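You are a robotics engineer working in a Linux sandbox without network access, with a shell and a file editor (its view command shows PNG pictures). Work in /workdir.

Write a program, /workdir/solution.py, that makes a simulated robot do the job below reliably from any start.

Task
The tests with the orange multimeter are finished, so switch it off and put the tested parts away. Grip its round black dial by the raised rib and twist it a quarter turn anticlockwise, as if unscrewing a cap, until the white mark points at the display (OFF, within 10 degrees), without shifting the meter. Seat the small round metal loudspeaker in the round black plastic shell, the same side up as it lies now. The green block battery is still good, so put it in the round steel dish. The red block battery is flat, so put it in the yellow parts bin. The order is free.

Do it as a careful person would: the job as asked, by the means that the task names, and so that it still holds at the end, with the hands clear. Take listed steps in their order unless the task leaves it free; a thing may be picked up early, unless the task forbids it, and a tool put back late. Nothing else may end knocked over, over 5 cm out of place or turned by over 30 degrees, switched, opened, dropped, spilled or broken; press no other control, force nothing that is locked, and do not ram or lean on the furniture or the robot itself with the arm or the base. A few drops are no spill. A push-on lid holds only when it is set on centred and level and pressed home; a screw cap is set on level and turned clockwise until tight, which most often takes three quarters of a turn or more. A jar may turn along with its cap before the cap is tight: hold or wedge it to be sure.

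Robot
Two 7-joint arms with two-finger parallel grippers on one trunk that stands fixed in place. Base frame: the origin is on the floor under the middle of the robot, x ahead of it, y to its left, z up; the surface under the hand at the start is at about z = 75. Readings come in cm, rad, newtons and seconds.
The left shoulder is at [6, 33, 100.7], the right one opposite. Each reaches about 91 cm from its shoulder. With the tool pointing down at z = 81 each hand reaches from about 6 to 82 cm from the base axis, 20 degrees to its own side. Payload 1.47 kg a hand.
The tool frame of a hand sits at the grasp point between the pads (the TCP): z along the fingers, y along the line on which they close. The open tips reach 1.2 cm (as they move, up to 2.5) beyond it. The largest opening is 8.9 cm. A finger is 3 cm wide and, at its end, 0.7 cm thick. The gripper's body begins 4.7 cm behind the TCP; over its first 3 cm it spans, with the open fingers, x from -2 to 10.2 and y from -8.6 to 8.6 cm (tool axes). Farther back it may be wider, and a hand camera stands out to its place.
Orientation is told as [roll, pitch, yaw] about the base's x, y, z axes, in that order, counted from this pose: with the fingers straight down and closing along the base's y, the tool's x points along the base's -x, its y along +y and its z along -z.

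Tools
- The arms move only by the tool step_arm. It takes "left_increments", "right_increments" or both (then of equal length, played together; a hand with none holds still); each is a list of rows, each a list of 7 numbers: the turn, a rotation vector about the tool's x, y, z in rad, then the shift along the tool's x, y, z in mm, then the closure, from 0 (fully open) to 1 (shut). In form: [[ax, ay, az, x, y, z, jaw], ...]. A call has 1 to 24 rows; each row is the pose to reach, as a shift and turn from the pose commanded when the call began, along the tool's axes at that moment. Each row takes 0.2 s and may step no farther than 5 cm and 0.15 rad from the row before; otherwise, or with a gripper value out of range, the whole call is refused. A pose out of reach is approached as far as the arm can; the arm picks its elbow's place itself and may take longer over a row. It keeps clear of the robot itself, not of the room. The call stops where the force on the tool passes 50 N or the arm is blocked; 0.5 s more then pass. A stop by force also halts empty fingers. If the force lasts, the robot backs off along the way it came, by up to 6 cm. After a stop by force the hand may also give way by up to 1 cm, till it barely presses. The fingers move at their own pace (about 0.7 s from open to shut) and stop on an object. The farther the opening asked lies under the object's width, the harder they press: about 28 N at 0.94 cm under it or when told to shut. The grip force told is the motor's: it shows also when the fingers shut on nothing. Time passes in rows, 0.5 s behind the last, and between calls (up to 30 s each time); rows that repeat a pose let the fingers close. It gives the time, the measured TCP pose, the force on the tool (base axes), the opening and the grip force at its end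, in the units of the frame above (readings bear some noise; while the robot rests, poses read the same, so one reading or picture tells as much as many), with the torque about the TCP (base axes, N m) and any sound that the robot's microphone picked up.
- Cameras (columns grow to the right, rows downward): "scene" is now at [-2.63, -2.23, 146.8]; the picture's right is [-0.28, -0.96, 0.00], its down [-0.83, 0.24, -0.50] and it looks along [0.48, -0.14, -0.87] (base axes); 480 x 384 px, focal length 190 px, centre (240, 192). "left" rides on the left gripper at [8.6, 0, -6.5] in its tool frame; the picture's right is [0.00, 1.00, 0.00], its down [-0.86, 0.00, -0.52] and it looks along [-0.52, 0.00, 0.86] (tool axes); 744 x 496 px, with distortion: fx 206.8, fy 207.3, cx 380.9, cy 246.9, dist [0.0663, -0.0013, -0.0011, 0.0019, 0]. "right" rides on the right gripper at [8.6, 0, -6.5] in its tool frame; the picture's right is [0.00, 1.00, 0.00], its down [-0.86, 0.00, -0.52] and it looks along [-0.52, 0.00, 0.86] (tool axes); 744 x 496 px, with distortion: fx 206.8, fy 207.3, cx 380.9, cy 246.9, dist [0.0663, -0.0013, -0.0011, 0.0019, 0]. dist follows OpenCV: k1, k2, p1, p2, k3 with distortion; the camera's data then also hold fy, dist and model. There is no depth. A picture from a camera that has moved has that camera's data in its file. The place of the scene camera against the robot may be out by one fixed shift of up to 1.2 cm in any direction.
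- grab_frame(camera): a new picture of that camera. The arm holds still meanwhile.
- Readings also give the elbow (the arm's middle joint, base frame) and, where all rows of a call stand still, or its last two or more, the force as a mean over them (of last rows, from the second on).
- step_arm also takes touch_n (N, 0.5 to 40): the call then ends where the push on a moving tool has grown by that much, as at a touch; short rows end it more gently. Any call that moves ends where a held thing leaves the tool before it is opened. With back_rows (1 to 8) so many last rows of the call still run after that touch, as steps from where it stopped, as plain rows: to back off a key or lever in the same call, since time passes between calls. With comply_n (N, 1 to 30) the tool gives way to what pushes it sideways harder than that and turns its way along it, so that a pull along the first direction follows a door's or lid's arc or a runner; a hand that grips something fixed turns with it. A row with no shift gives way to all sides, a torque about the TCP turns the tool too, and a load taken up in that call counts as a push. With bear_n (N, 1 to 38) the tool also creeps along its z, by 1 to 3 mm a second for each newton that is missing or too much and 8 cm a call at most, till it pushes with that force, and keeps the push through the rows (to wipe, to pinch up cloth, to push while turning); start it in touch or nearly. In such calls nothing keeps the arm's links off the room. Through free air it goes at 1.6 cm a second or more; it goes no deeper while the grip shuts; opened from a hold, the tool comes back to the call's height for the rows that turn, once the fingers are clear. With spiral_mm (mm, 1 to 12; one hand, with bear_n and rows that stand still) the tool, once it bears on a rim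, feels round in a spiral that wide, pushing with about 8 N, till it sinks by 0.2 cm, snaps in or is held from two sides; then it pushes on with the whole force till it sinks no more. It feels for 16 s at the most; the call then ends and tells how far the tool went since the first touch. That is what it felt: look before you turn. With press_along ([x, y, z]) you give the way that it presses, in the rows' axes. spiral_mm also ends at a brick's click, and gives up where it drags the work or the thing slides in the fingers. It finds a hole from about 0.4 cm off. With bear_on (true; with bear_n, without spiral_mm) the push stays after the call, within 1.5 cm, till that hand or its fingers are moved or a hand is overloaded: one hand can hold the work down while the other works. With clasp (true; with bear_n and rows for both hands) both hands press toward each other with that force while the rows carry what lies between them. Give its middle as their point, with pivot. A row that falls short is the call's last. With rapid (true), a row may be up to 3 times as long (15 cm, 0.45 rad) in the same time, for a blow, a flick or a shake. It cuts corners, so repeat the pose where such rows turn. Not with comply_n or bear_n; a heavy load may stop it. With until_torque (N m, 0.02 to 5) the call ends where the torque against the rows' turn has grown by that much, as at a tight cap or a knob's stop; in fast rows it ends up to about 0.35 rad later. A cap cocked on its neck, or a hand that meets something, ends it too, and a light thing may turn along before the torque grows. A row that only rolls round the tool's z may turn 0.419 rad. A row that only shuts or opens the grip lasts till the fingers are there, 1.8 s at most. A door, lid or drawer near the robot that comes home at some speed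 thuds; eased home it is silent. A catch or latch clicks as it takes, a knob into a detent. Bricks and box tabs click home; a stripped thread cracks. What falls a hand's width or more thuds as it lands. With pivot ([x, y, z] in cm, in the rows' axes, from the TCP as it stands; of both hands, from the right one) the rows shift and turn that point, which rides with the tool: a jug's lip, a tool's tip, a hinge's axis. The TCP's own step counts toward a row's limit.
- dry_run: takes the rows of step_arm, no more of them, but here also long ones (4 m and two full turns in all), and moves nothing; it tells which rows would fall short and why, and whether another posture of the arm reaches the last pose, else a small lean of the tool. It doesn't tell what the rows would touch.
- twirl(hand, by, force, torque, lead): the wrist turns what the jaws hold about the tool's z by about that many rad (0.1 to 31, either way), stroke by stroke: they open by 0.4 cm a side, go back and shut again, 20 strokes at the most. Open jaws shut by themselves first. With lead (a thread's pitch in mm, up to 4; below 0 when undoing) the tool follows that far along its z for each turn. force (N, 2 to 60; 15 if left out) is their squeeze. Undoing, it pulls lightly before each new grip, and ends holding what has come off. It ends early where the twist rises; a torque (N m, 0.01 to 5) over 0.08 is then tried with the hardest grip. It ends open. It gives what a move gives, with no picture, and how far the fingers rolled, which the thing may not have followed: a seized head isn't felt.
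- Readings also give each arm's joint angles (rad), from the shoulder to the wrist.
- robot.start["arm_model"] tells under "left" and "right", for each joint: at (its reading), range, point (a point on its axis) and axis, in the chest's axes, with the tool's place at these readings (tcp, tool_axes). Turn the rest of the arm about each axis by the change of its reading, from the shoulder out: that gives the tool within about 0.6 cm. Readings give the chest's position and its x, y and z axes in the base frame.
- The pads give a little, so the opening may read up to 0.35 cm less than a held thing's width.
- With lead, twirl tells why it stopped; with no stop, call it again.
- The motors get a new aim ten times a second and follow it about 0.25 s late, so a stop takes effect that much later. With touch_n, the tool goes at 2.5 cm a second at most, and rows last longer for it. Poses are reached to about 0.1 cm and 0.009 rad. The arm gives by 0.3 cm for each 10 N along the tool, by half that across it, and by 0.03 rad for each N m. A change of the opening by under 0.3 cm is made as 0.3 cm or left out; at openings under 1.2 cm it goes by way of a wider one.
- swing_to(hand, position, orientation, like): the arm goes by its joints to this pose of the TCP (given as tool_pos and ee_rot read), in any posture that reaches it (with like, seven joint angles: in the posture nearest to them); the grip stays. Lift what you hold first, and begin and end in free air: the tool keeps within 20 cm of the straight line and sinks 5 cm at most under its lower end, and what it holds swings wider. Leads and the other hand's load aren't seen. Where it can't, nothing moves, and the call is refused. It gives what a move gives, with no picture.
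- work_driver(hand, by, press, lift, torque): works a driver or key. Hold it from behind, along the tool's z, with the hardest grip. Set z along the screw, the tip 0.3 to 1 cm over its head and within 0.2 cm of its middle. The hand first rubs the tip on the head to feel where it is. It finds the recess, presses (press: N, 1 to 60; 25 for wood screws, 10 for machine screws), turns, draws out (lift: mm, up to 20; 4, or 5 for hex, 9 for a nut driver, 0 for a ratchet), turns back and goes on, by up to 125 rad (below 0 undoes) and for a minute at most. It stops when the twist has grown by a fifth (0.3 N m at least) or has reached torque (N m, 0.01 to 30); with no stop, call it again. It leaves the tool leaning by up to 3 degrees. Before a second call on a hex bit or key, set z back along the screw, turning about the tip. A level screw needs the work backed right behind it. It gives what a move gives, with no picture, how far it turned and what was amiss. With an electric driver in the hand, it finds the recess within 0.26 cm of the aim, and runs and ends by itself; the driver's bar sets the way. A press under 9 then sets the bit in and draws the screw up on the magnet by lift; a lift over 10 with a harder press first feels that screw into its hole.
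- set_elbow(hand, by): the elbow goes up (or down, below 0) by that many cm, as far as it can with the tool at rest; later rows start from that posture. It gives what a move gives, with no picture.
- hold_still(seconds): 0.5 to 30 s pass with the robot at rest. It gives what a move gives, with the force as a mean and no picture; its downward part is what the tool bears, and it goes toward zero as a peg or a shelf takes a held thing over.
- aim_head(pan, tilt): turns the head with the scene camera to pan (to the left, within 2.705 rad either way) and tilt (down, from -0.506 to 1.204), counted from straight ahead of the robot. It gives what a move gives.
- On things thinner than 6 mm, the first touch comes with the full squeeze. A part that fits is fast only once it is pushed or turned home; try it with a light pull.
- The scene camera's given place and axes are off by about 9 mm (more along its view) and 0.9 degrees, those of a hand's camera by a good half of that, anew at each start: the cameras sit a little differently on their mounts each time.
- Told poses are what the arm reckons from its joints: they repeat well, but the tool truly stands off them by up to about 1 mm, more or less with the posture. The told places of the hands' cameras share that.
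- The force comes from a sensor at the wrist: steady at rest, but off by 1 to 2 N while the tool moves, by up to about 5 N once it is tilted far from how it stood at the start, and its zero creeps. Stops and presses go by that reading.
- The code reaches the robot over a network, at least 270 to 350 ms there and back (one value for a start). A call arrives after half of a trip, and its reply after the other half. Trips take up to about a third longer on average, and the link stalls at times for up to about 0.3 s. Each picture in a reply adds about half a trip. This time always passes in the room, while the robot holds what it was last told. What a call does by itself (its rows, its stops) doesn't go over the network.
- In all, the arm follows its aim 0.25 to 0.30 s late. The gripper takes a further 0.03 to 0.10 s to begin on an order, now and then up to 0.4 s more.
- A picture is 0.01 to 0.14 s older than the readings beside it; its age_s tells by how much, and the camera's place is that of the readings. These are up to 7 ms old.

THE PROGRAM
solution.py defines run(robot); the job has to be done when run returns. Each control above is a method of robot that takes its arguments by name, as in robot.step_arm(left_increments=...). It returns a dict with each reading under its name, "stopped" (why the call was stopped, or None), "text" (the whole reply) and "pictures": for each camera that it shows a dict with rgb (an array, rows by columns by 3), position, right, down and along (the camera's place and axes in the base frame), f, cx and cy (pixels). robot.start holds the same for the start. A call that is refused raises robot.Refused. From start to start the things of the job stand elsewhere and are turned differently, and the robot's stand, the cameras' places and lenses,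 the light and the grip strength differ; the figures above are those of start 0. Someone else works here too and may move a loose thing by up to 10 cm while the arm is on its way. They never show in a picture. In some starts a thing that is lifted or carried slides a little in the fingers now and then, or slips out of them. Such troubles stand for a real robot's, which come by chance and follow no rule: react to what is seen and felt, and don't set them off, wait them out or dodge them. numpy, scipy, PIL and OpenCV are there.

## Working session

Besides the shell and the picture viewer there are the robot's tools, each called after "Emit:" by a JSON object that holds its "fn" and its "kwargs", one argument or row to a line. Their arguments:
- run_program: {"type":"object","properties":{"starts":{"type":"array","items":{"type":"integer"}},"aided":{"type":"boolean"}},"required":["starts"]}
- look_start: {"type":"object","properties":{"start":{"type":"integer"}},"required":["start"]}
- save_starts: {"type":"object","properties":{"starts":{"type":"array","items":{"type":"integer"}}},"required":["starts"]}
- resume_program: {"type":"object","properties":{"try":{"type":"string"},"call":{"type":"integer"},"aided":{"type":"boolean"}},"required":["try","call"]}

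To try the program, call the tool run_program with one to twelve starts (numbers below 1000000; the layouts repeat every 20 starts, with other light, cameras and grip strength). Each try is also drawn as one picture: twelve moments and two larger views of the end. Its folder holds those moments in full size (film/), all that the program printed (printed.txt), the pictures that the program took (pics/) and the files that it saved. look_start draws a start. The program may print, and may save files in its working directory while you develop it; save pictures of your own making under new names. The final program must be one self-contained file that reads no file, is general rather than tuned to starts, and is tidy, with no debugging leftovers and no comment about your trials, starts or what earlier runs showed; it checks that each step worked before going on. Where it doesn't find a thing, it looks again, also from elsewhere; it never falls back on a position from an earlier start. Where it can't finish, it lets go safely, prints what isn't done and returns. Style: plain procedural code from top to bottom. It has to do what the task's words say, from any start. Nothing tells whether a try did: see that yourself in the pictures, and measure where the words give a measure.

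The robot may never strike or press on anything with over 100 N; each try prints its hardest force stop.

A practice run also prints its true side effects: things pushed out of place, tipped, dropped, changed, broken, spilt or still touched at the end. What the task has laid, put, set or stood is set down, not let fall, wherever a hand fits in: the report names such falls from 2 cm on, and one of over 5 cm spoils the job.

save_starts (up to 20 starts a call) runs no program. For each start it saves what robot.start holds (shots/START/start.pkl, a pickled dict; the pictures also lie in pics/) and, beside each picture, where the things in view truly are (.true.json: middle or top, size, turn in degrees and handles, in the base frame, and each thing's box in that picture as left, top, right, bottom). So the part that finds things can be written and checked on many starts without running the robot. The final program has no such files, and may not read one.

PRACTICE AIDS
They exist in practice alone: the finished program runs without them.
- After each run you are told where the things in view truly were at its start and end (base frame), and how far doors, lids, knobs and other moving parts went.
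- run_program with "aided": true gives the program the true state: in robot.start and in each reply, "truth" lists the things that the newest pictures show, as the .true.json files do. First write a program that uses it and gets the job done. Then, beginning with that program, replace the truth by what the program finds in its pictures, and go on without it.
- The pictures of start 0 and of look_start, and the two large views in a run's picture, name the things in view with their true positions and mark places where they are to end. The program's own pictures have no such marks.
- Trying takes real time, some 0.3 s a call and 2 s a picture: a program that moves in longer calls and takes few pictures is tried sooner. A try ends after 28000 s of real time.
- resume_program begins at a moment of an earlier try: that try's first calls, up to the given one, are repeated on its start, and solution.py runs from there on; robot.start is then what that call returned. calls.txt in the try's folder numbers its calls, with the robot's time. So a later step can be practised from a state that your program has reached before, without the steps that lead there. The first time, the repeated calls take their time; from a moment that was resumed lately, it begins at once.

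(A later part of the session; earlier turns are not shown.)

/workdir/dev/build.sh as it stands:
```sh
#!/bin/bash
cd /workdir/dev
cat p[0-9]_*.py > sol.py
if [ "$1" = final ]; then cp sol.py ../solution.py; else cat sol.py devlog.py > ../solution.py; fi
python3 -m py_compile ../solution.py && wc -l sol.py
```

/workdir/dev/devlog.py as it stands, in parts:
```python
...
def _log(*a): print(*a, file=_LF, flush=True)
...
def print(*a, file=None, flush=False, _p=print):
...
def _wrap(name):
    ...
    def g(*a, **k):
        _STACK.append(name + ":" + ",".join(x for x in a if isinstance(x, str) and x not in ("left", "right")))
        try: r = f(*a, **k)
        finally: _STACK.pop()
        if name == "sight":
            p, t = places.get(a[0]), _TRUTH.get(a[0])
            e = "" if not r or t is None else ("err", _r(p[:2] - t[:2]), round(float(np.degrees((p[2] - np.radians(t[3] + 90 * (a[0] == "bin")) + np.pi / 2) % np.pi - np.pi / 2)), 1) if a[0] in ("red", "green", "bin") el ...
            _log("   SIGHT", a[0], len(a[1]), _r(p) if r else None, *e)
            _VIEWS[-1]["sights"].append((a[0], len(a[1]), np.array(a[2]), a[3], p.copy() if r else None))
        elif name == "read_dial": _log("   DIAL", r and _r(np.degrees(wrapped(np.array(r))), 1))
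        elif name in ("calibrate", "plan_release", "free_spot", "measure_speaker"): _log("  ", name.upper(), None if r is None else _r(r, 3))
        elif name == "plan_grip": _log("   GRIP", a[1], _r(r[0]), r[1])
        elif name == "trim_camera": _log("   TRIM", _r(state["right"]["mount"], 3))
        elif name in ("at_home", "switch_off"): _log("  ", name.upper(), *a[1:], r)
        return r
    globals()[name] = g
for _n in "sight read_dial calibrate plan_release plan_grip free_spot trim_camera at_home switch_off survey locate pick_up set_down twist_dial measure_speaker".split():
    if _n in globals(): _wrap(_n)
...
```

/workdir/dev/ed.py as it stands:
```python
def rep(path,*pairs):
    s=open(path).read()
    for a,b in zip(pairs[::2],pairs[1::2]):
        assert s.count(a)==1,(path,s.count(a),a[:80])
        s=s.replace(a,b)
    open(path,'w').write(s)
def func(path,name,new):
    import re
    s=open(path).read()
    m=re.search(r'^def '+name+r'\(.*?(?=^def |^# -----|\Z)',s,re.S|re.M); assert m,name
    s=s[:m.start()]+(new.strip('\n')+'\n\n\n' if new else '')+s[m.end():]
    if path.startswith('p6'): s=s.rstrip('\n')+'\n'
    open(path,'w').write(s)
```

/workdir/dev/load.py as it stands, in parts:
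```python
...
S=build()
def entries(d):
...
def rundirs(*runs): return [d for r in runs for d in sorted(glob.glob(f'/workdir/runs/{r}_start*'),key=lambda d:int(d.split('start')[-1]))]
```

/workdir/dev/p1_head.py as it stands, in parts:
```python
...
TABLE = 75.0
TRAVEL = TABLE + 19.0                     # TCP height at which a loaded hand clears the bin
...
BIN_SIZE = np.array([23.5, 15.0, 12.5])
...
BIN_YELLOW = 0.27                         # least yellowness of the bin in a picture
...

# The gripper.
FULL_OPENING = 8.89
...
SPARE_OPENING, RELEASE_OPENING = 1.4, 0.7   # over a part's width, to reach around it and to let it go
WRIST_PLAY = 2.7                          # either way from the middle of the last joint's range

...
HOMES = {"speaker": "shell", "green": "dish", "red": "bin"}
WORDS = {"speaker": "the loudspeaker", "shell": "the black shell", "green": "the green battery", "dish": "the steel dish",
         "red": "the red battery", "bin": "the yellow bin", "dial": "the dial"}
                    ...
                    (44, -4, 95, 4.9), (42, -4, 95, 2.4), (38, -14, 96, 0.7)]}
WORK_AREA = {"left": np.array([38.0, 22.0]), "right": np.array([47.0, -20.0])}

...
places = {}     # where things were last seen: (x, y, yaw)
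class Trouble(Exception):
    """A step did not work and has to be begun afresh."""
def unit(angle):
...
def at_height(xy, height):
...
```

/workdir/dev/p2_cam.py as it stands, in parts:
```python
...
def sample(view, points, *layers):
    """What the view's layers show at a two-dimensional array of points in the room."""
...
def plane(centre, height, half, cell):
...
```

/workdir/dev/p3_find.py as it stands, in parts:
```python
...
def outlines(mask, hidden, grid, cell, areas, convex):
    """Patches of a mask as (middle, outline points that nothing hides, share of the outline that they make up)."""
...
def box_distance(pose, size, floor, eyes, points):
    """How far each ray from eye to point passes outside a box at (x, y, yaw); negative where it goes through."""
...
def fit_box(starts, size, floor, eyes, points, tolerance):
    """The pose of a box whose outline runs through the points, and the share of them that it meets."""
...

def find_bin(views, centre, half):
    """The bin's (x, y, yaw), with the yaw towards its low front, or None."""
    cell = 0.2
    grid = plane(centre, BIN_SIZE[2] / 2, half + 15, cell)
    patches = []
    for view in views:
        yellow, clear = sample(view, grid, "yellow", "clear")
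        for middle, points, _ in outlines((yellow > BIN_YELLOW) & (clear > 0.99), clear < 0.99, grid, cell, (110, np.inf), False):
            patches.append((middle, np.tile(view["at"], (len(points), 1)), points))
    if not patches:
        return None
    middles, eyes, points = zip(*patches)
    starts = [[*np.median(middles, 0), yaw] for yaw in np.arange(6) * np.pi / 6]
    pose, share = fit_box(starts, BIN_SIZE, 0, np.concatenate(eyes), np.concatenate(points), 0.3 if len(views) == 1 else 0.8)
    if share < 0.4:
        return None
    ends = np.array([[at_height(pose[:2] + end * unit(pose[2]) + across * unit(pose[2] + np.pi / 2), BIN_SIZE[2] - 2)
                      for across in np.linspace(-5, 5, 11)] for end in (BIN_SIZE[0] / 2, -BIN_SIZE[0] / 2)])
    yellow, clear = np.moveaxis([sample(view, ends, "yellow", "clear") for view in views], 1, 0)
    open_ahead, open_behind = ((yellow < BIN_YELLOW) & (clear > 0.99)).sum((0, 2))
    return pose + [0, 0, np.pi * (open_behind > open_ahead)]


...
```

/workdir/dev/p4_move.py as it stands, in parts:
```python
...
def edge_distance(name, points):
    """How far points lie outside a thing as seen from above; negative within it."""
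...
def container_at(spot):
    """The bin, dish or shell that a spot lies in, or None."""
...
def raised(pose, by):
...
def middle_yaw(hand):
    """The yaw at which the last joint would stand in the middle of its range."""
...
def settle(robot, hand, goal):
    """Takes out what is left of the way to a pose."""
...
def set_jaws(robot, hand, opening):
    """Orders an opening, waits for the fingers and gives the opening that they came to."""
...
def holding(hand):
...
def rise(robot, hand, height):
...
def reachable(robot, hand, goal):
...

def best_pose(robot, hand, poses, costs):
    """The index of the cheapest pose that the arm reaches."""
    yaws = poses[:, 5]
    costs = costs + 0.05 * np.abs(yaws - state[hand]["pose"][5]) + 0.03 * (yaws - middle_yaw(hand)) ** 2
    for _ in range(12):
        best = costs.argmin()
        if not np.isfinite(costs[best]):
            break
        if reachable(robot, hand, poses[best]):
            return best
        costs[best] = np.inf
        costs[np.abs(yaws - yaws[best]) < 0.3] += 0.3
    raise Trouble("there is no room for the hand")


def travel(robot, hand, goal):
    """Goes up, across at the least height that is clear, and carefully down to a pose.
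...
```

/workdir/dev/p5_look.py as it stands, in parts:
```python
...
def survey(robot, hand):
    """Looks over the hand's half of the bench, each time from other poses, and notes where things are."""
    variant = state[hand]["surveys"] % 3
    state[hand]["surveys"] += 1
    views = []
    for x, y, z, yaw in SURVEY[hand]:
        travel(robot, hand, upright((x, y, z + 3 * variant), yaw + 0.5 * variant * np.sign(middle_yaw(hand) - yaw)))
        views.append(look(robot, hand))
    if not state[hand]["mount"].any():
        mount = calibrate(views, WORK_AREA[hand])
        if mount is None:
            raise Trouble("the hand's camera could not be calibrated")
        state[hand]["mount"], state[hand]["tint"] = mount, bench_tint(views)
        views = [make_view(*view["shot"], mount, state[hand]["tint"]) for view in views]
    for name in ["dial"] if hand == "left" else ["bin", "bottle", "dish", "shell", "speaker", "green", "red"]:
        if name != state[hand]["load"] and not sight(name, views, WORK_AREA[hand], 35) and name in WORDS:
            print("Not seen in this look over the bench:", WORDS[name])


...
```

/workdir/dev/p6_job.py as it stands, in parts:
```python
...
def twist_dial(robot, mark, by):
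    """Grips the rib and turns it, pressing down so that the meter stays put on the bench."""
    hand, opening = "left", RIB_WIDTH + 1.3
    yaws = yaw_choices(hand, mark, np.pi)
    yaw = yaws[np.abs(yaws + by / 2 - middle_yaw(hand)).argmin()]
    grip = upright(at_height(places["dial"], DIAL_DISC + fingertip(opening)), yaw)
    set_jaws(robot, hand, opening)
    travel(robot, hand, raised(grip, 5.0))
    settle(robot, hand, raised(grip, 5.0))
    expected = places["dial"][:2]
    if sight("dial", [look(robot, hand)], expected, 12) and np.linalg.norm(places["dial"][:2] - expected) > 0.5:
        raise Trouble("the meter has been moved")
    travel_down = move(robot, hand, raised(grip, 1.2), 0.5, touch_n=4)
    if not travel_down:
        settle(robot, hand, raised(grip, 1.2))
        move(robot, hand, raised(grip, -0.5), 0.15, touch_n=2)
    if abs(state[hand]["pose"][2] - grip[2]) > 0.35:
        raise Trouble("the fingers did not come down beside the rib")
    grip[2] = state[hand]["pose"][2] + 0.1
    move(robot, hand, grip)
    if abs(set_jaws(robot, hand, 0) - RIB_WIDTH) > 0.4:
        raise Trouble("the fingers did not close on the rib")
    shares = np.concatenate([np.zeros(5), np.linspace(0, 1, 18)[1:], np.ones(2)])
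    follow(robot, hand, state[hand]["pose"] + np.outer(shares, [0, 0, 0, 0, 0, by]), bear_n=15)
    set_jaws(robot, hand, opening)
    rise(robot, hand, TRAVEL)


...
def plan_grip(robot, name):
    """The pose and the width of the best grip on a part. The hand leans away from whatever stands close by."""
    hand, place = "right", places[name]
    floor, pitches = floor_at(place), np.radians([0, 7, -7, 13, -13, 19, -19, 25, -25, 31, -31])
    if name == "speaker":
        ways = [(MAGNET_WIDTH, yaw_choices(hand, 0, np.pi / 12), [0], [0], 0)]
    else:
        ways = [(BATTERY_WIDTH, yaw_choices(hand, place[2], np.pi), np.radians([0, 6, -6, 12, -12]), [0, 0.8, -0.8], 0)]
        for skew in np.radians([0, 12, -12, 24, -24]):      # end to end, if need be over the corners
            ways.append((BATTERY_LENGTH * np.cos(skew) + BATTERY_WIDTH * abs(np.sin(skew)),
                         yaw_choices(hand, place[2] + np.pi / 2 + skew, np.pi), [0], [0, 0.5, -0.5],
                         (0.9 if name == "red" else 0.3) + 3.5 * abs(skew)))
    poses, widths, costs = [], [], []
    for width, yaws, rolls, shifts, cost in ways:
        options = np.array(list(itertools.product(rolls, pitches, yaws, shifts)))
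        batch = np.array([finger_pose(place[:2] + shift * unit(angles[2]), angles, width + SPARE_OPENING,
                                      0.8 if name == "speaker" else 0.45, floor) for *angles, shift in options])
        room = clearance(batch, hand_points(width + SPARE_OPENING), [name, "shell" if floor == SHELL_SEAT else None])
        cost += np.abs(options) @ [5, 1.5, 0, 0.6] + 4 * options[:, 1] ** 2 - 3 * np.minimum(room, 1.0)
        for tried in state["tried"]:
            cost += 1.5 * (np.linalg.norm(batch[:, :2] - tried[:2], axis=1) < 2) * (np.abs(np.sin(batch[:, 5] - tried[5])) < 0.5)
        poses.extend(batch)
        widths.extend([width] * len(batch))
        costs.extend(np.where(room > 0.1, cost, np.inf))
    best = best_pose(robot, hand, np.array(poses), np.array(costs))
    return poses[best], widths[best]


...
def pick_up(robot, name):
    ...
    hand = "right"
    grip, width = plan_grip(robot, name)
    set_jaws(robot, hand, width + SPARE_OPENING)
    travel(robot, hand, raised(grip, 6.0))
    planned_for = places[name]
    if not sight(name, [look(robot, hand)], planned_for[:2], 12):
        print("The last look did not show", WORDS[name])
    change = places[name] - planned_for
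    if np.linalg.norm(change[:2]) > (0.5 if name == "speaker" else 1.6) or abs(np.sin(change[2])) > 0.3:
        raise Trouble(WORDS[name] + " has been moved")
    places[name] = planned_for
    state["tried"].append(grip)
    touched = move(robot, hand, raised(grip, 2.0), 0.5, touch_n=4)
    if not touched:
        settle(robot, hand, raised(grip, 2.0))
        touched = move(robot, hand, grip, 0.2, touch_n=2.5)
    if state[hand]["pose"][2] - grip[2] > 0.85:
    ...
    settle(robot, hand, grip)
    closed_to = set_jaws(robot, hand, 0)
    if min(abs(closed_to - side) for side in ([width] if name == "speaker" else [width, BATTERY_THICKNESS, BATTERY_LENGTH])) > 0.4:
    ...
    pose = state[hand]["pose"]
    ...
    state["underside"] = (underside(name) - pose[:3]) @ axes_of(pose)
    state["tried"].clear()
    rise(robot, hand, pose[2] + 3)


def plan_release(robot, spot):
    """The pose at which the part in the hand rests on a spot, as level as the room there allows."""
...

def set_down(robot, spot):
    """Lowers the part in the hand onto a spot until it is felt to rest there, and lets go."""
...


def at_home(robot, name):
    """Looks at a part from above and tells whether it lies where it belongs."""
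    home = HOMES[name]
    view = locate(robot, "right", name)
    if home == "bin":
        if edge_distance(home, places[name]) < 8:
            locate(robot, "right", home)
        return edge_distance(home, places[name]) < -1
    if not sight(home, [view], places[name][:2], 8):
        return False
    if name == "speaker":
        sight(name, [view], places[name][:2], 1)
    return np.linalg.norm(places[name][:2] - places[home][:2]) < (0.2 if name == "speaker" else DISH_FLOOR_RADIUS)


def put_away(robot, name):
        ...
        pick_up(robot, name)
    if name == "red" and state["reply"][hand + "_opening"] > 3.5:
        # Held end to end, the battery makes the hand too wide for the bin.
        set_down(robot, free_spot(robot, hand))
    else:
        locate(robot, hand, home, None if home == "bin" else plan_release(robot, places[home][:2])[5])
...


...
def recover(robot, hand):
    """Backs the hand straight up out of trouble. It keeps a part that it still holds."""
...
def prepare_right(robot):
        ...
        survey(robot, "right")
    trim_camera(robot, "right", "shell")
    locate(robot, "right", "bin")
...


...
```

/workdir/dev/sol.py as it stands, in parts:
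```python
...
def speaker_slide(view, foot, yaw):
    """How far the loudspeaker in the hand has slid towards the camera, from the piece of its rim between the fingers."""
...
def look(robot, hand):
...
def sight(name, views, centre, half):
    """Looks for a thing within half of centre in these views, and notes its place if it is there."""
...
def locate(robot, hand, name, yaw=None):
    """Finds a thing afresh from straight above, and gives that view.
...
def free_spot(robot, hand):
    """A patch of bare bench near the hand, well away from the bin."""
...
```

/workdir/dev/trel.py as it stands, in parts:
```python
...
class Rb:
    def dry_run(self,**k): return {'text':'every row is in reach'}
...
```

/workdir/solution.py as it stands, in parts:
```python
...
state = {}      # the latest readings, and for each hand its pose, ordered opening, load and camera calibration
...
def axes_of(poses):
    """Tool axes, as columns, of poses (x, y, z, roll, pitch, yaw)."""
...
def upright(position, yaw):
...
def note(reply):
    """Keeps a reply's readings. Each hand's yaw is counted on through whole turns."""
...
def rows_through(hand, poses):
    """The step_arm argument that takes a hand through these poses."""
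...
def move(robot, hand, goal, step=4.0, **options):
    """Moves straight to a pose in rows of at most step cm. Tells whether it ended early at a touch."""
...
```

```bash
cd /workdir/dev && cat > x_elb.py <<'EOF'


def run(robot):
    for hand in "left", "right":
        state[hand] = {"pose": np.zeros(6), "opening": 3.3, "load": None, "wrist_sense": np.sign(robot.start["arm_model"][hand]["axis"][6][2]) if "arm_model" in robot.start else -1}
    state["right"]["pose"][5] = 4.7
    note(robot.start); hand = "right"
    def show(tag):
        print(tag, state["reply"]["right_elbow"], state["reply"]["right_joint angles"], np.round(state[hand]["pose"], 2), str(state["reply"]["stopped"])[:100])
        for z in 84, 78:
            out = []
            for yaw in 0.24, 0.24 + np.pi / 2, 0.24 + np.pi, 0.24 + 1.5 * np.pi:
                r = robot.dry_run(**rows_through(hand, np.linspace(state[hand]["pose"], upright((25, -33.2, z), yaw), 21)[1:]))
                out.append(r.get("right hand would fall short", "ok")[:12] + "/" + ("body" if "body" in r["text"] else ""))
            print("   z", z, out)
    show("start")
    for by in 8, 30, -12, -30:
        try: note(robot.set_elbow(hand=hand, by=by))
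        except robot.Refused as e: print("refused", e)
        show(by)
EOF
cat p[0-9]_*.py x_elb.py > ../solution.py; python3 - <<'EOF'
import pickle,numpy as np
for s in 109,113,119,101:
    A=pickle.load(open(f'/workdir/runs/011_start{s}/arm.pkl','rb'))
    a=min((a for a in A[:110]),key=lambda a:a[1][0]+.3*a[1][2]); print(s,a[:5])
EOF
```

```text
109 (88, [23.59, -40.44, 94.17], [-0.002, -0.004, -1.573], [-13.72, -54.81, 105.58], [-2.423, 1.539, 2.436, 2.805, -0.728, 1.799, -1.072])
113 (100, [26.12, -39.08, 77.87], [-0.003, 0.128, -0.889], [-11.21, -57.18, 99.59], [-2.365, 1.623, 1.653, 2.927, -1.375, 1.658, -1.682])
119 (40, [38.05, -14.05, 96.0], [0.004, -0.005, 0.703], [-3.78, -20.61, 125.89], [-0.621, -0.641, 0.988, 2.356, 0.564, 1.227, 2.492])
101 (113, [23.04, -32.59, 94.01], [-0.001, 0.002, -2.653], [-7.0, -59.31, 105.7], [-2.135, 1.546, 2.519, 2.861, -0.637, 1.772, 0.354])
```

Emit:
{"fn": "resume_program", "kwargs": {
  "try": "011_start109",
  "call": 89
}}

```text
start 109: the program ran to its end; ended at 187 s after 44 calls; force stops 0; side effects: none; picture: runs/013_start109/film.png
truly, at the start (base frame, cm): multimeter dial middle [29.5, 25.0, 78.4], turned to 90.0 degrees (shut 0.0, open 90.0); spare loudspeaker middle [52.1, -27.4, 75.9], turned 143.0 degrees; round speaker shell middle [46.4, -10.0, 75.8], turned 15.0 degrees; green nine volt battery middle [25.1, -33.2, 75.8], turned 13.0 degrees; screw dish top [32.4, -21.0, 76.4], turned 4.0 degrees; red nine volt battery middle [44.2, -23.3, 75.8], turned -133.0 degrees; scrap box top [43.0, -44.0, 75.4], turned -90.0 degrees; parts bin middle [43.0, -44.0, 81.2], turned -90.0 degrees; black probe middle [40.0, 3.0, 75.7], turned 8.0 degrees; red probe middle [38.5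, -0.5, 75.7], turned 8.0 degrees; charging plug middle [54.2, 4.0, 75.3], turned 10.0 degrees; small motor middle [42.7, 9.6, 76.0], turned -122.0 degrees; phone charger middle [62.0, -5.4, 77.1], turned -70.0 degrees; cut mains lead middle [40.0, 10.2, 75.4]; charging cable middle [57.4, -12.0, 75.2]; glue gun cord middle [46.8, 16.2, 75.7]
truly, at the end (base frame, cm): multimeter dial middle [29.6, 25.0, 78.4], turned to 0.0 degrees (shut 0.0, open 90.0); spare loudspeaker middle [46.4, -10.0, 76.8], turned 139.0 degrees; round speaker shell middle [46.4, -10.0, 75.8], turned 15.0 degrees; green nine volt battery middle [25.1, -33.2, 75.8], turned 13.0 degrees; screw dish top [32.4, -21.0, 76.4], turned 4.0 degrees; red nine volt battery middle [44.2, -23.3, 75.8], turned -133.0 degrees; scrap box top [43.0, -44.0, 75.4], turned -90.0 degrees; meter hold button middle [34.6, 24.9, 78.3], slid to -0.0 (shut 0.0, open 0.2); speaker key middle [46.0, 43.5, 80.4], slid to -0.0 (shut 0.0, open 0.2); parts bin middle [43.0, -44.0, 81.2], turned -90.0 degrees; hash key middle [45.9, 46.0, 80.5], slid to -0.0 (shut 0.0, open 0.2); redial key middle [47.6, 43.4, 80.0], slid to -0.0 (shut 0.0, open 0.2); multimeter middle [30.5, 25.7, 77.0], turned -53.0 degrees; pause key middle [48.9, 43.4, 79.6], slid to -0.0 (shut 0.0, open 0.2); nine key middle [47.7, 45.9, 80.0], slid to -0.0 (shut 0.0, open 0.2); zero key middle [46.0, 48.2, 80.5], slid to -0.0 (shut 0.0, open 0.2)
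truly, parts that move: multimeter dial turns from 0 (shut) to 90 (open) degrees: 90 at the start, -1 to 90 on the way, 0 at the end; meter hold button slides from 0 (shut) to 2 (open) mm: -0 at the start, -0 to -0 on the way, -0 at the end; glue gun trigger slides from 0 (shut) to 11 (open) mm: -0 at the start, -0 to -0 on the way, -0 at the end; speaker key slides from 0 (shut) to 2 (open) mm: -0 at the start, -0 to -0 on the way, -0 at the end; hash key slides from 0 (shut) to 2 (open) mm: -0 at the start, -0 to -0 on the way, -0 at the end; redial key slides from 0 (shut) to 2 (open) mm: -0 at the start, -0 to -0 on the way, -0 at the end; pause key slides from 0 (shut) to 2 (open) mm: -0 at the start, -0 to -0 on the way, -0 at the end; nine key slides from 0 (shut) to 2 (open) mm: -0 at the start, -0 to -0 on the way, -0 at the end
start [-13.6, -54.79, 105.6] [-2.421, 1.538, 2.436, 2.803, -0.728, 1.799, -1.07] [ 23.59 -40.42  94.17  -0.    -0.     4.71] None
   z 84 ['ok/', 'ok/', 'ok/', 'row 17 (row /body']
   z 78 ['row 16, 17, /body', 'row 16, 17, /body', 'row 13, 16, /body', 'row 11, 15, /body']
8 [-18.42, -43.79, 113.79] [-2.824, 1.265, 2.611, 2.848, -0.508, 1.527, -1.398] [ 23.61 -40.47  94.17  -0.    -0.     4.71] None
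   z 84 ['ok/', 'ok/', 'ok/', 'row 19 (row /body']
   z 78 ['row 15, 16, /body', 'row 16, 17, /body', 'row 16, 17, /body', 'row 10, 14, /body']
30 [-18.79, -37.6, 116.6] [-3.039, 1.171, 2.754, 2.866, -0.365, 1.433, -1.571] [ 23.64 -40.46  94.17  -0.    -0.     4.71] None
   z 84 ['ok/', 'ok/', 'ok/', 'ok/']
   z 78 ['row 15, 16, /body', 'row 15, 16, /body', 'row 16, 17, /body', 'row 13, 15, /body']
-12 [-13.58, -54.93, 105.49] [-2.417, 1.541, 2.433, 2.803, -0.733, 1.801, -1.07] [ 23.65 -40.49  94.14  -0.    -0.     4.71] None
   z 84 ['ok/', 'ok/', 'ok/', 'row 17 (row /body']
   z 78 ['row 15, 16, /body', 'row 16, 17, /body', 'row 13, 16, /body', 'row 11, 15, /body']
-30 [-13.6, -54.81, 105.59] [-2.419, 1.539, 2.435, 2.803, -0.731, 1.799, -1.07] [ 23.63 -40.48  94.16  -0.    -0.     4.71] None
   z 84 ['ok/', 'ok/', 'ok/', 'row 17 (row /body']
   z 78 ['row 15, 16, /body', 'row 16, 17, /body', 'row 13, 16, /body', 'row 11, 15, /body']
```

```bash
cd /workdir/dev && python3 - <<'EOF'
import pickle,numpy as np
s=pickle.load(open('/workdir/shots/9/start.pkl','rb')); m=s['arm_model']['right']
for k in range(7): print(np.round(m['point'][k],1),np.round(m['axis'][k],2),m['range'][k])
print(m['tcp'],s['chest position'])
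EOF
cat > x_elb.py <<'EOF'


def run(robot):
    for hand in "left", "right":
        state[hand] = {"pose": np.zeros(6), "opening": 3.3, "load": None, "wrist_sense": -1}
    state["right"]["pose"][5] = 4.7
    note(robot.start); hand = "right"
    r = robot.dry_run(**rows_through(hand, np.linspace(state[hand]["pose"], upright((25, -33.2, 78), 3.38), 21)[1:])); print(r["text"][:700])
    for yaw in 0.24, 0.24 + np.pi, 0.24 + np.pi / 2:
        out = []
        for p in -0.3, -0.2, -0.1, 0, 0.1, 0.2, 0.3:
            g = np.array([25, -33.2, 78, 0, p, yaw])
            r = robot.dry_run(**rows_through(hand, np.linspace(state[hand]["pose"], g, 21)[1:]))
            w = g[:3] - 28 * axes_of(g)[:, 2]
            out.append("%.1f:%.0f:%s" % (p, np.linalg.norm(w - [6, -33, 100.7]), r.get("right hand would fall short", "ok")[:6]))
        print(round(yaw, 2), out)
    move(robot, hand, upright((25, -33.2, 94), 3.38))
    try:
        note(robot.swing_to(hand=hand, position=[25, -33.2, 84], orientation=[0, 0, 3.38 - 2 * np.pi], like=[-1.0, -0.6, 0.8, 2.7, 0.3, 1.2, 0]))
        print(state["reply"]["right_elbow"], state["reply"]["right_joint angles"])
        r = robot.dry_run(**rows_through(hand, np.linspace(state[hand]["pose"], upright((25, -33.2, 78), 3.38), 21)[1:])); print(r["text"][:300])
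    except robot.Refused as e: print(e)
EOF
cat p[0-9]_*.py x_elb.py > ../solution.py
```

```text
[  6. -33.   0.] [0. 0. 1.] [-3.05433, 3.05433]
[  6. -33.   0.] [0.93 0.36 0.  ] [-2.02458, 2.05949]
[  0.9 -19.8  25.6] [-0.17  0.45  0.88] [-3.05433, 3.05433]
[  5.1 -22.2  27.7] [ 0.58  0.77 -0.28] [-0.05236, 3.15905]
[ 33.7 -41.9  32.7] [ 0.78 -0.62 -0.07] [-3.05433, 3.05433]
[ 33.7 -41.9  32.7] [ 0.62  0.79 -0.  ] [-1.65806, 3.10669]
[ 39.6 -46.6  23. ] [ 0. -0. -1.] [-3.05433, 3.05433]
[39.64, -46.65, 8.05] [0.01, -0.01, 100.69]
```

Emit:
{"fn": "resume_program", "kwargs": {
  "try": "011_start109",
  "call": 89
}}

```text
start 109: the program ran to its end; ended at 182 s after 25 calls; force stops 0; side effects: none; picture: runs/014_start109/film.png
truly, at the start (base frame, cm): multimeter dial middle [29.5, 25.0, 78.4], turned to 90.0 degrees (shut 0.0, open 90.0); spare loudspeaker middle [52.1, -27.4, 75.9], turned 143.0 degrees; round speaker shell middle [46.4, -10.0, 75.8], turned 15.0 degrees; green nine volt battery middle [25.1, -33.2, 75.8], turned 13.0 degrees; screw dish top [32.4, -21.0, 76.4], turned 4.0 degrees; red nine volt battery middle [44.2, -23.3, 75.8], turned -133.0 degrees; scrap box top [43.0, -44.0, 75.4], turned -90.0 degrees; parts bin middle [43.0, -44.0, 81.2], turned -90.0 degrees; black probe middle [40.0, 3.0, 75.7], turned 8.0 degrees; red probe middle [38.5, -0.5, 75.7], turned 8.0 degrees; charging plug middle [54.2, 4.0, 75.3], turned 10.0 degrees; small motor middle [42.7, 9.6, 76.0], turned -122.0 degrees; phone charger middle [62.0, -5.4, 77.1], turned -70.0 degrees; cut mains lead middle [40.0, 10.2, 75.4]; charging cable middle [57.4, -12.0, 75.2]; glue gun cord middle [46.8, 16.2, 75.7]
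truly, at the end (base frame, cm): multimeter dial middle [29.6, 25.0, 78.4], turned to 0.0 degrees (shut 0.0, open 90.0); spare loudspeaker middle [46.4, -10.0, 76.8], turned 139.0 degrees; round speaker shell middle [46.4, -10.0, 75.8], turned 15.0 degrees; green nine volt battery middle [25.3, -34.1, 75.8], turned 25.0 degrees; screw dish top [32.4, -21.0, 76.4], turned 4.0 degrees; red nine volt battery middle [44.2, -23.3, 75.8], turned -133.0 degrees; steel parts dish middle [32.4, -21.0, 77.1], turned 4.0 degrees; meter hold button middle [34.6, 24.9, 78.3], slid to -0.0 (shut 0.0, open 0.2); speaker key middle [46.0, 43.5, 80.4], slid to -0.0 (shut 0.0, open 0.2); parts bin middle [44.6, -47.0, 81.3], turned -80.0 degrees; hash key middle [45.9, 46.0, 80.5], slid to -0.0 (shut 0.0, open 0.2); redial key middle [47.6, 43.4, 80.0], slid to -0.0 (shut 0.0, open 0.2); multimeter middle [30.5, 25.7, 77.0], turned -53.0 degrees; pause key middle [48.9, 43.4, 79.6], slid to -0.0 (shut 0.0, open 0.2); nine key middle [47.7, 45.9, 80.0], slid to -0.0 (shut 0.0, open 0.2); zero key middle [46.0, 48.2, 80.5], slid to -0.0 (shut 0.0, open 0.2)
truly, parts that move: multimeter dial turns from 0 (shut) to 90 (open) degrees: 90 at the start, 0 to 90 on the way, 0 at the end; meter hold button slides from 0 (shut) to 2 (open) mm: -0 at the start, -0 to -0 on the way, -0 at the end; speaker key slides from 0 (shut) to 2 (open) mm: -0 at the start, -0 to -0 on the way, -0 at the end; hash key slides from 0 (shut) to 2 (open) mm: -0 at the start, -0 to -0 on the way, -0 at the end; redial key slides from 0 (shut) to 2 (open) mm: -0 at the start, -0 to -0 on the way, -0 at the end; pause key slides from 0 (shut) to 2 (open) mm: -0 at the start, -0 to -0 on the way, -0 at the end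; nine key slides from 0 (shut) to 2 (open) mm: -0 at the start, -0 to -0 on the way, -0 at the end; zero key slides from 0 (shut) to 2 (open) mm: -0 at the start, -0 to -0 on the way, -0 at the end
right hand would fall short: row 13, 16, 17, 18, 19, 20 (row 13: the arm would meet the robot's body; short by 0.8 cm and 0.052 rad; another posture of the arm reaches the last pose)
0.24 ['-0.3:12:row 14', '-0.2:14:row 14', '-0.1:17:row 14', '0.0:20:row 16', '0.1:22:ok', '0.2:25:row 11', '0.3:27:row 9,']
3.38 ['-0.3:27:ok', '-0.2:25:ok', '-0.1:22:ok', '0.0:20:row 13', '0.1:17:row 11', '0.2:14:row 10', '0.3:12:row 8,']
1.81 ['-0.3:23:row 19', '-0.2:22:row 20', '-0.1:21:row 19', '0.0:20:row 16', '0.1:19:row 10', '0.2:19:row 10', '0.3:19:row 9,']
[-14.4, -22.11, 119.5] [-0.38, -1.04, 0.513, 3.117, 0.508, 1.063, -0.611]
every row is in reach
```

```bash
cd /workdir/dev && python3 - <<'EOF'
from ed import *
rep('p1_head.py','''WRIST_PLAY = 2.7 ''','''SHOULDERS = {"left": np.array([6.0, 33.0, 100.7]), "right": np.array([6.0, -33.0, 100.7])}
WRIST_PLAY = 2.7 ''','# The gripper.','# The arms and their grippers.')
func('p4_move.py','best_pose','''def best_pose(robot, hand, poses, costs):
    """The index of the cheapest pose that the arm reaches. Turning the wrist far and folding the arm tightly cost extra."""
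    yaws, pointing = poses[:, 5], axes_of(poses)[..., 2]
    stretch = np.linalg.norm(poses[:, :3] - 28 * pointing - SHOULDERS[hand], axis=1)
    costs = costs + 0.05 * np.abs(yaws - state[hand]["pose"][5]) + 0.03 * (yaws - middle_yaw(hand)) ** 2
    costs += 0.25 * np.maximum(23 - stretch, 0)
    for _ in range(30):
        best = costs.argmin()
        if not np.isfinite(costs[best]):
            break
        if reachable(robot, hand, poses[best]):
            return best
        costs[best] = np.inf
        costs += 0.2 * (np.abs(yaws - yaws[best]) < 0.3) + 0.2 * (np.linalg.norm(pointing - pointing[best], axis=1) < 0.08)
    raise Trouble("there is no room for the hand")
''')
rep('p6_job.py','''    travel_down = move(robot, hand, raised(grip, 1.2), 0.5, touch_n=4)
    if not travel_down:
        settle(robot, hand, raised(grip, 1.2))
        move(robot, hand, raised(grip, -0.5), 0.15, touch_n=2)
''','''    if not move(robot, hand, raised(grip, 1.2), 0.5, touch_n=4):
        settle(robot, hand, raised(grip, 1.2))
        move(robot, hand, raised(grip, -0.5), 0.15, touch_n=2)
''','''    if np.linalg.norm(change[:2]) > (0.5 if name == "speaker" else 1.6) or abs(np.sin(change[2])) > 0.3:''',
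'''    if np.linalg.norm(change[:2]) > 1.6 or abs(np.sin(change[2])) > 0.3:''',
'''    state["tried"].clear()
''','''    state["regrip"] = name == "red" and closed_to > 3.5     # held end to end, it makes the hand too wide for the bin
    state["tried"].clear()
''')
func('p6_job.py','set_down','''def middle_of_load():
    pose = state["right"]["pose"]
    return pose[:3] + axes_of(pose) @ state["underside"].mean(0)


def feel_for_seat(robot):
    """Feels round on the shell's rim until the loudspeaker sinks in, and tells whether it did."""
    note(robot.step_arm(**rows_through("right", np.tile(state["right"]["pose"], (3, 1))), bear_n=5, spiral_mm=5))
    return "it sank" in (state["reply"]["stopped"] or "")


def set_down(robot, spot):
    """Lowers the part in the hand onto a spot until it is felt to rest there, and lets go."""
    hand, name, within = "right", state["right"]["load"], container_at(spot)
    rest = plan_release(robot, spot)
    travel(robot, hand, raised(rest, 2.5))
    settle(robot, hand, raised(rest, 2.5))
    slide = speaker_slide(look(robot, hand), middle_of_load(), rest[5]) if within == "shell" else 0
    if abs(slide) > 0.25:
        state["underside"] -= np.append(slide * unit(rest[5]), 0) @ axes_of(rest)
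        rest[:2] += slide * unit(rest[5])
        settle(robot, hand, raised(rest, 2.5))
    rests = move(robot, hand, raised(rest, -1.0), 0.15, touch_n=2.5)
    too_high = state[hand]["pose"][2] - rest[2]
    if within == "shell":
        rests = rests and too_high > -0.5 and (too_high < 0.35 or feel_for_seat(robot))
    elif within:
        rests = rests and too_high < 1.6
    if not holding(hand):
        raise Trouble(WORDS[name] + " has slipped out of the hand")
    if not rests:
        state["regrip"] = True
        raise Trouble(WORDS[name] + " did not come to rest where it should")
    set_jaws(robot, hand, state["reply"][hand + "_opening"] + RELEASE_OPENING)
    state[hand]["load"], places[name][:2] = None, middle_of_load()[:2]
    rise(robot, hand, TRAVEL)


def set_aside(robot):
    set_down(robot, free_spot(robot, "right"))
''')
func('p6_job.py','at_home','''def at_home(robot, name):
    """Looks at a part from above, and at the containers close to it, and tells whether it lies where it belongs."""
    home = HOMES[name]
    view = locate(robot, "right", name)
    if home == "shell" and edge_distance(home, places[name]) < 0:
        sight(home, [view], places[name][:2], 8)
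        sight(name, [view], places[name][:2], 1)
        return np.linalg.norm(places[name][:2] - places[home][:2]) < 0.2
    if home != "shell" and edge_distance(home, places[name]) < 0:
        locate(robot, "right", home)
    return home != "shell" and edge_distance(home, places[name]) < -1.5
''')
rep('p6_job.py','''    if name == "red" and state["reply"][hand + "_opening"] > 3.5:
        # Held end to end, the battery makes the hand too wide for the bin.
        set_down(robot, free_spot(robot, hand))
''','''    if state["regrip"]:
        set_aside(robot)
''')
EOF
sed -n '/^def at_home/,$p' p6_job.py | head -40
```

```text
def at_home(robot, name):
    """Looks at a part from above, and at the containers close to it, and tells whether it lies where it belongs."""
    home = HOMES[name]
    view = locate(robot, "right", name)
    if home == "shell" and edge_distance(home, places[name]) < 0:
        sight(home, [view], places[name][:2], 8)
        sight(name, [view], places[name][:2], 1)
        return np.linalg.norm(places[name][:2] - places[home][:2]) < 0.2
    if home != "shell" and edge_distance(home, places[name]) < 0:
        locate(robot, "right", home)
    return home != "shell" and edge_distance(home, places[name]) < -1.5


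def put_away(robot, name):
    """Tells whether a part is where it belongs; if it is not, takes it there."""
    hand, home = "right", HOMES[name]
    if not state[hand]["load"]:
        for needed in home, "bin":
            if needed not in places:
                locate(robot, hand, needed)
        if at_home(robot, name):
            return True
        pick_up(robot, name)
    if state["regrip"]:
        set_aside(robot)
    else:
        locate(robot, hand, home, None if home == "bin" else plan_release(robot, places[home][:2])[5])
        set_down(robot, places[home][:2])
    return False


# ---------------------------------------------------------------- the job

def recover(robot, hand):
    """Backs the hand straight up out of trouble. It keeps a part that it still holds."""
    load = state[hand]["load"]
    if load and not holding(hand):
        places[load][:2] = state[hand]["pose"][:2]
        state[hand]["load"] = None
    elif not load and state[hand]["opening"] == 0:
```

```bash
cd /workdir/dev && python3 - <<'EOF'
from ed import *
func('p3_find.py','find_bin','''def bin_outlines(view, centre, half):
    cell = 0.2
    grid = plane(centre, BIN_SIZE[2] / 2, half + 15, cell)
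    yellow, clear = sample(view, grid, "yellow", "clear")
    return outlines((yellow > BIN_YELLOW) & (clear > 0.99), clear < 0.99, grid, cell, (110, np.inf), False)


def find_bin(views, centre, half):
    """The bin's (x, y, yaw), with the yaw towards its low front, or None."""
    patches = [(middle, np.tile(view["at"], (len(points), 1)), points)
               for view in views for middle, points, _ in bin_outlines(view, centre, half)]
    if not patches:
        return None
    middles, eyes, points = zip(*patches)
    starts = [[*np.median(middles, 0), yaw] for yaw in np.arange(6) * np.pi / 6]
    pose, share = fit_box(starts, BIN_SIZE, 0, np.concatenate(eyes), np.concatenate(points), 0.3 if len(views) == 1 else 0.8)
    if share < 0.4:
        return None
    ends = np.array([[at_height(pose[:2] + end * unit(pose[2]) + across * unit(pose[2] + np.pi / 2), BIN_SIZE[2] - 2)
                      for across in np.linspace(-5, 5, 11)] for end in (BIN_SIZE[0] / 2, -BIN_SIZE[0] / 2)])
    yellow, clear = np.moveaxis([sample(view, ends, "yellow", "clear") for view in views], 1, 0)
    open_ahead, open_behind = ((yellow < BIN_YELLOW) & (clear > 0.99)).sum((0, 2))
    return pose + [0, 0, np.pi * (open_behind > open_ahead)]


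def bin_has_moved(view):
    """Whether the bin stands out of the outline that it would have at its last place."""
    return any(np.mean(box_distance(places["bin"], BIN_SIZE, 0, view["at"][None], points) > 1.0) > 0.25
               for _, points, _ in bin_outlines(view, places["bin"], 13))
''')
func('p5_look.py','trim_camera','')
rep('p5_look.py','''    variant = state[hand]["surveys"] % 3
''','''    if state[hand]["surveys"] == MOST_SURVEYS:
        raise Trouble("looking over the bench once more would not help")
    variant = state[hand]["surveys"] % 3
''')
rep('p1_head.py','''WORK_AREA = {''','''MOST_SURVEYS, MOST_TRIES = 12, 14
WORK_AREA = {''')
func('p6_job.py','at_home','''def at_home(robot, name):
    """Looks at a part from above and tells whether it lies where it belongs."""
    home = HOMES[name]
    view = locate(robot, "right", name)
    if bin_has_moved(view):
        locate(robot, "right", "bin")
    if edge_distance(home, places[name]) > 0:
        return False
    if name == "speaker":
        both_seen = sight(home, [view], places[name][:2], 13) and sight(name, [view], places[name][:2], 1)
        return both_seen and np.linalg.norm(places[name][:2] - places[home][:2]) < 0.25
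    locate(robot, "right", home)
    return edge_distance(home, places[name]) < -1
''')
rep('p6_job.py','''    set_jaws(robot, hand, state["reply"][hand + "_opening"] + RELEASE_OPENING)
    state[hand]["load"], places[name][:2] = None, middle_of_load()[:2]
    rise(robot, hand, TRAVEL)
''','''    release(robot)
''','''def set_down(robot, spot):''','''def release(robot):
    set_jaws(robot, "right", state["reply"]["right_opening"] + RELEASE_OPENING)
    places[state["right"]["load"]][:2] = middle_of_load()[:2]
    state["right"]["load"] = None
    rise(robot, "right", TRAVEL)


def set_down(robot, spot):''')
s=open('p6_job.py').read()
s=s[:s.index('def recover(')]+'''def recover(robot, hand):
    """Backs the hand straight up out of trouble. It keeps a part that it still holds."""
    load = state[hand]["load"]
    if load:
        set_jaws(robot, hand, 0)
        if not holding(hand):
            places[load][:2], state[hand]["load"] = middle_of_load()[:2], None
    elif state[hand]["opening"] == 0:
        set_jaws(robot, hand, state["reply"][hand + "_opening"] + RELEASE_OPENING)
    rise(robot, hand, state[hand]["pose"][2] + 3 if state[hand]["load"] else TRAVEL)


def let_go(robot):
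    """Frees the right hand of a part that could not be put away: on a bare patch, or else on whatever lies below."""
    if safely(set_aside, robot) is None:
        recover(robot, "right")
    if state["right"]["load"]:
        pose = state["right"]["pose"]
        move(robot, "right", raised(pose, TABLE - pose[2]), 0.3, touch_n=2.5)
        release(robot)


def take_stock(robot):
    """Finds the things on the right hand's side, and most exactly the bin, which every move has to keep clear of."""
    survey(robot, "right")
    locate(robot, "right", "bin")
    return True


def safely(step, robot, *arguments):
    """Whether a step found its work done, or None if it ran into trouble."""
    try:
        return bool(step(robot, *arguments))
    except (Trouble, robot.Refused) as trouble:
        print("Trouble:", trouble)
        return None


def work_at(robot, hand, step, *arguments):
    """Repeats a step until it finds its work done, and tells whether it did. The hand ends empty and clear."""
    troubles = 0
    for _ in range(MOST_TRIES):
        done = safely(step, robot, *arguments)
        if done:
            return True
        if done is None:
            safely(recover, robot, hand)
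            troubles += 1
            if step is put_away and troubles % 3 == 0 and not state[hand]["load"]:
                safely(take_stock, robot)
    if state[hand]["load"]:
        safely(let_go, robot)
    return False


def run(robot):
    places.clear()
    state["tried"] = []
    for hand in "left", "right":
        state[hand] = {"pose": np.zeros(6), "opening": FULL_OPENING, "load": None, "surveys": 0, "mount": np.zeros(6), "tint": 1.0,
                       "wrist_sense": np.sign(robot.start["arm_model"][hand]["axis"][6][2])}
    note(robot.start)

    switched_off = work_at(robot, "left", switch_off)
    safely(travel, robot, "left", upright((36, 34, TABLE + 26), middle_yaw("left")))

    work_at(robot, "right", take_stock)
    done = {}
    for _ in range(2):      # the second round checks that nothing has been disturbed since
        for name in HOMES:
            done[name] = work_at(robot, "right", put_away, name)
    safely(rise, robot, "right", TABLE + 26)

    if not switched_off:
        print("Not done: the multimeter is not switched off.")
    for name, home in HOMES.items():
        if not done[name]:
            print(f"Not done: {WORDS[name]} is not in {WORDS[home]}.")
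    if switched_off and all(done.values()):
        print("The multimeter is off and the parts are put away.")
'''
open('p6_job.py','w').write(s)
rep('devlog.py','"plan_release", "free_spot", "measure_speaker")','"plan_release", "free_spot", "speaker_slide")','twist_dial measure_speaker"','twist_dial speaker_slide feel_for_seat bin_has_moved"',
 'elif name in ("at_home", "switch_off"): _log("  ", name.upper(), *a[1:], r)','elif name in ("at_home", "switch_off", "feel_for_seat") or (name == "bin_has_moved" and r): _log("  ", name.upper(), *a[1:], r)')
EOF
cat > tmov.py <<'EOF'
from load import *
rng=np.random.default_rng(0); fa=n=0; det=[]
for d in rundirs('010','011'):
    if d.endswith('117'): continue
    k=0
    for e in entries(d):
        if e['sights'] and e['sights'][0][1]==1 and e['sights'][0][0] in S.HOMES and 'pick_up' not in ''.join(e['tag']) and k<9 and 'bin' in e['places']:
            k+=1; v=view(e); n+=1
            if S.bin_has_moved(v): fa+=1; print('false alarm',d[-9:],e['n'])
            b=S.places['bin'].copy(); p=np.array(e['truth'][e['sights'][0][0]][:2]); gap=S.edge_distance('bin',p)
            if 0<gap<10:
                away=(b[:2]-p)/np.linalg.norm(b[:2]-p); a=rng.uniform(-1,1); away=S.unit(np.arctan2(away[1],away[0])+a)
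                S.places['bin'][:2]+=rng.uniform(3,8)*away; det.append((S.edge_distance('bin',p)-gap,S.bin_has_moved(v)))
print(fa,n); det=np.array(det); print('missed (gap error):',np.round(det[det[:,1]==0,0],1),'of',len(det))
EOF
python3 tmov.py; python3 tplan.py | cut -c1-150 | grep -E "FAIL|room0\.[0-5]"
```

```text
0 144
missed (gap error): [2.1 3.8 4.7] of 35
4 speaker w2.7 rpy[  0   0 150] room2.3 | green w4.8 rpy[ 0 -7 89] room0.3 | red w2.6 rpy[  6   0 169] room0.9
8 speaker w2.7 rpy[  0 -13 270] room1.0 | green w5.235678879648441 rpy[ 0  7 14] room0.4 | red w2.6 rpy[  0   0 211] room2.0
```

```bash
cd /workdir/dev && ./build.sh && python3 -m pyflakes sol.py 2>/dev/null
```

```text
1096 sol.py
```

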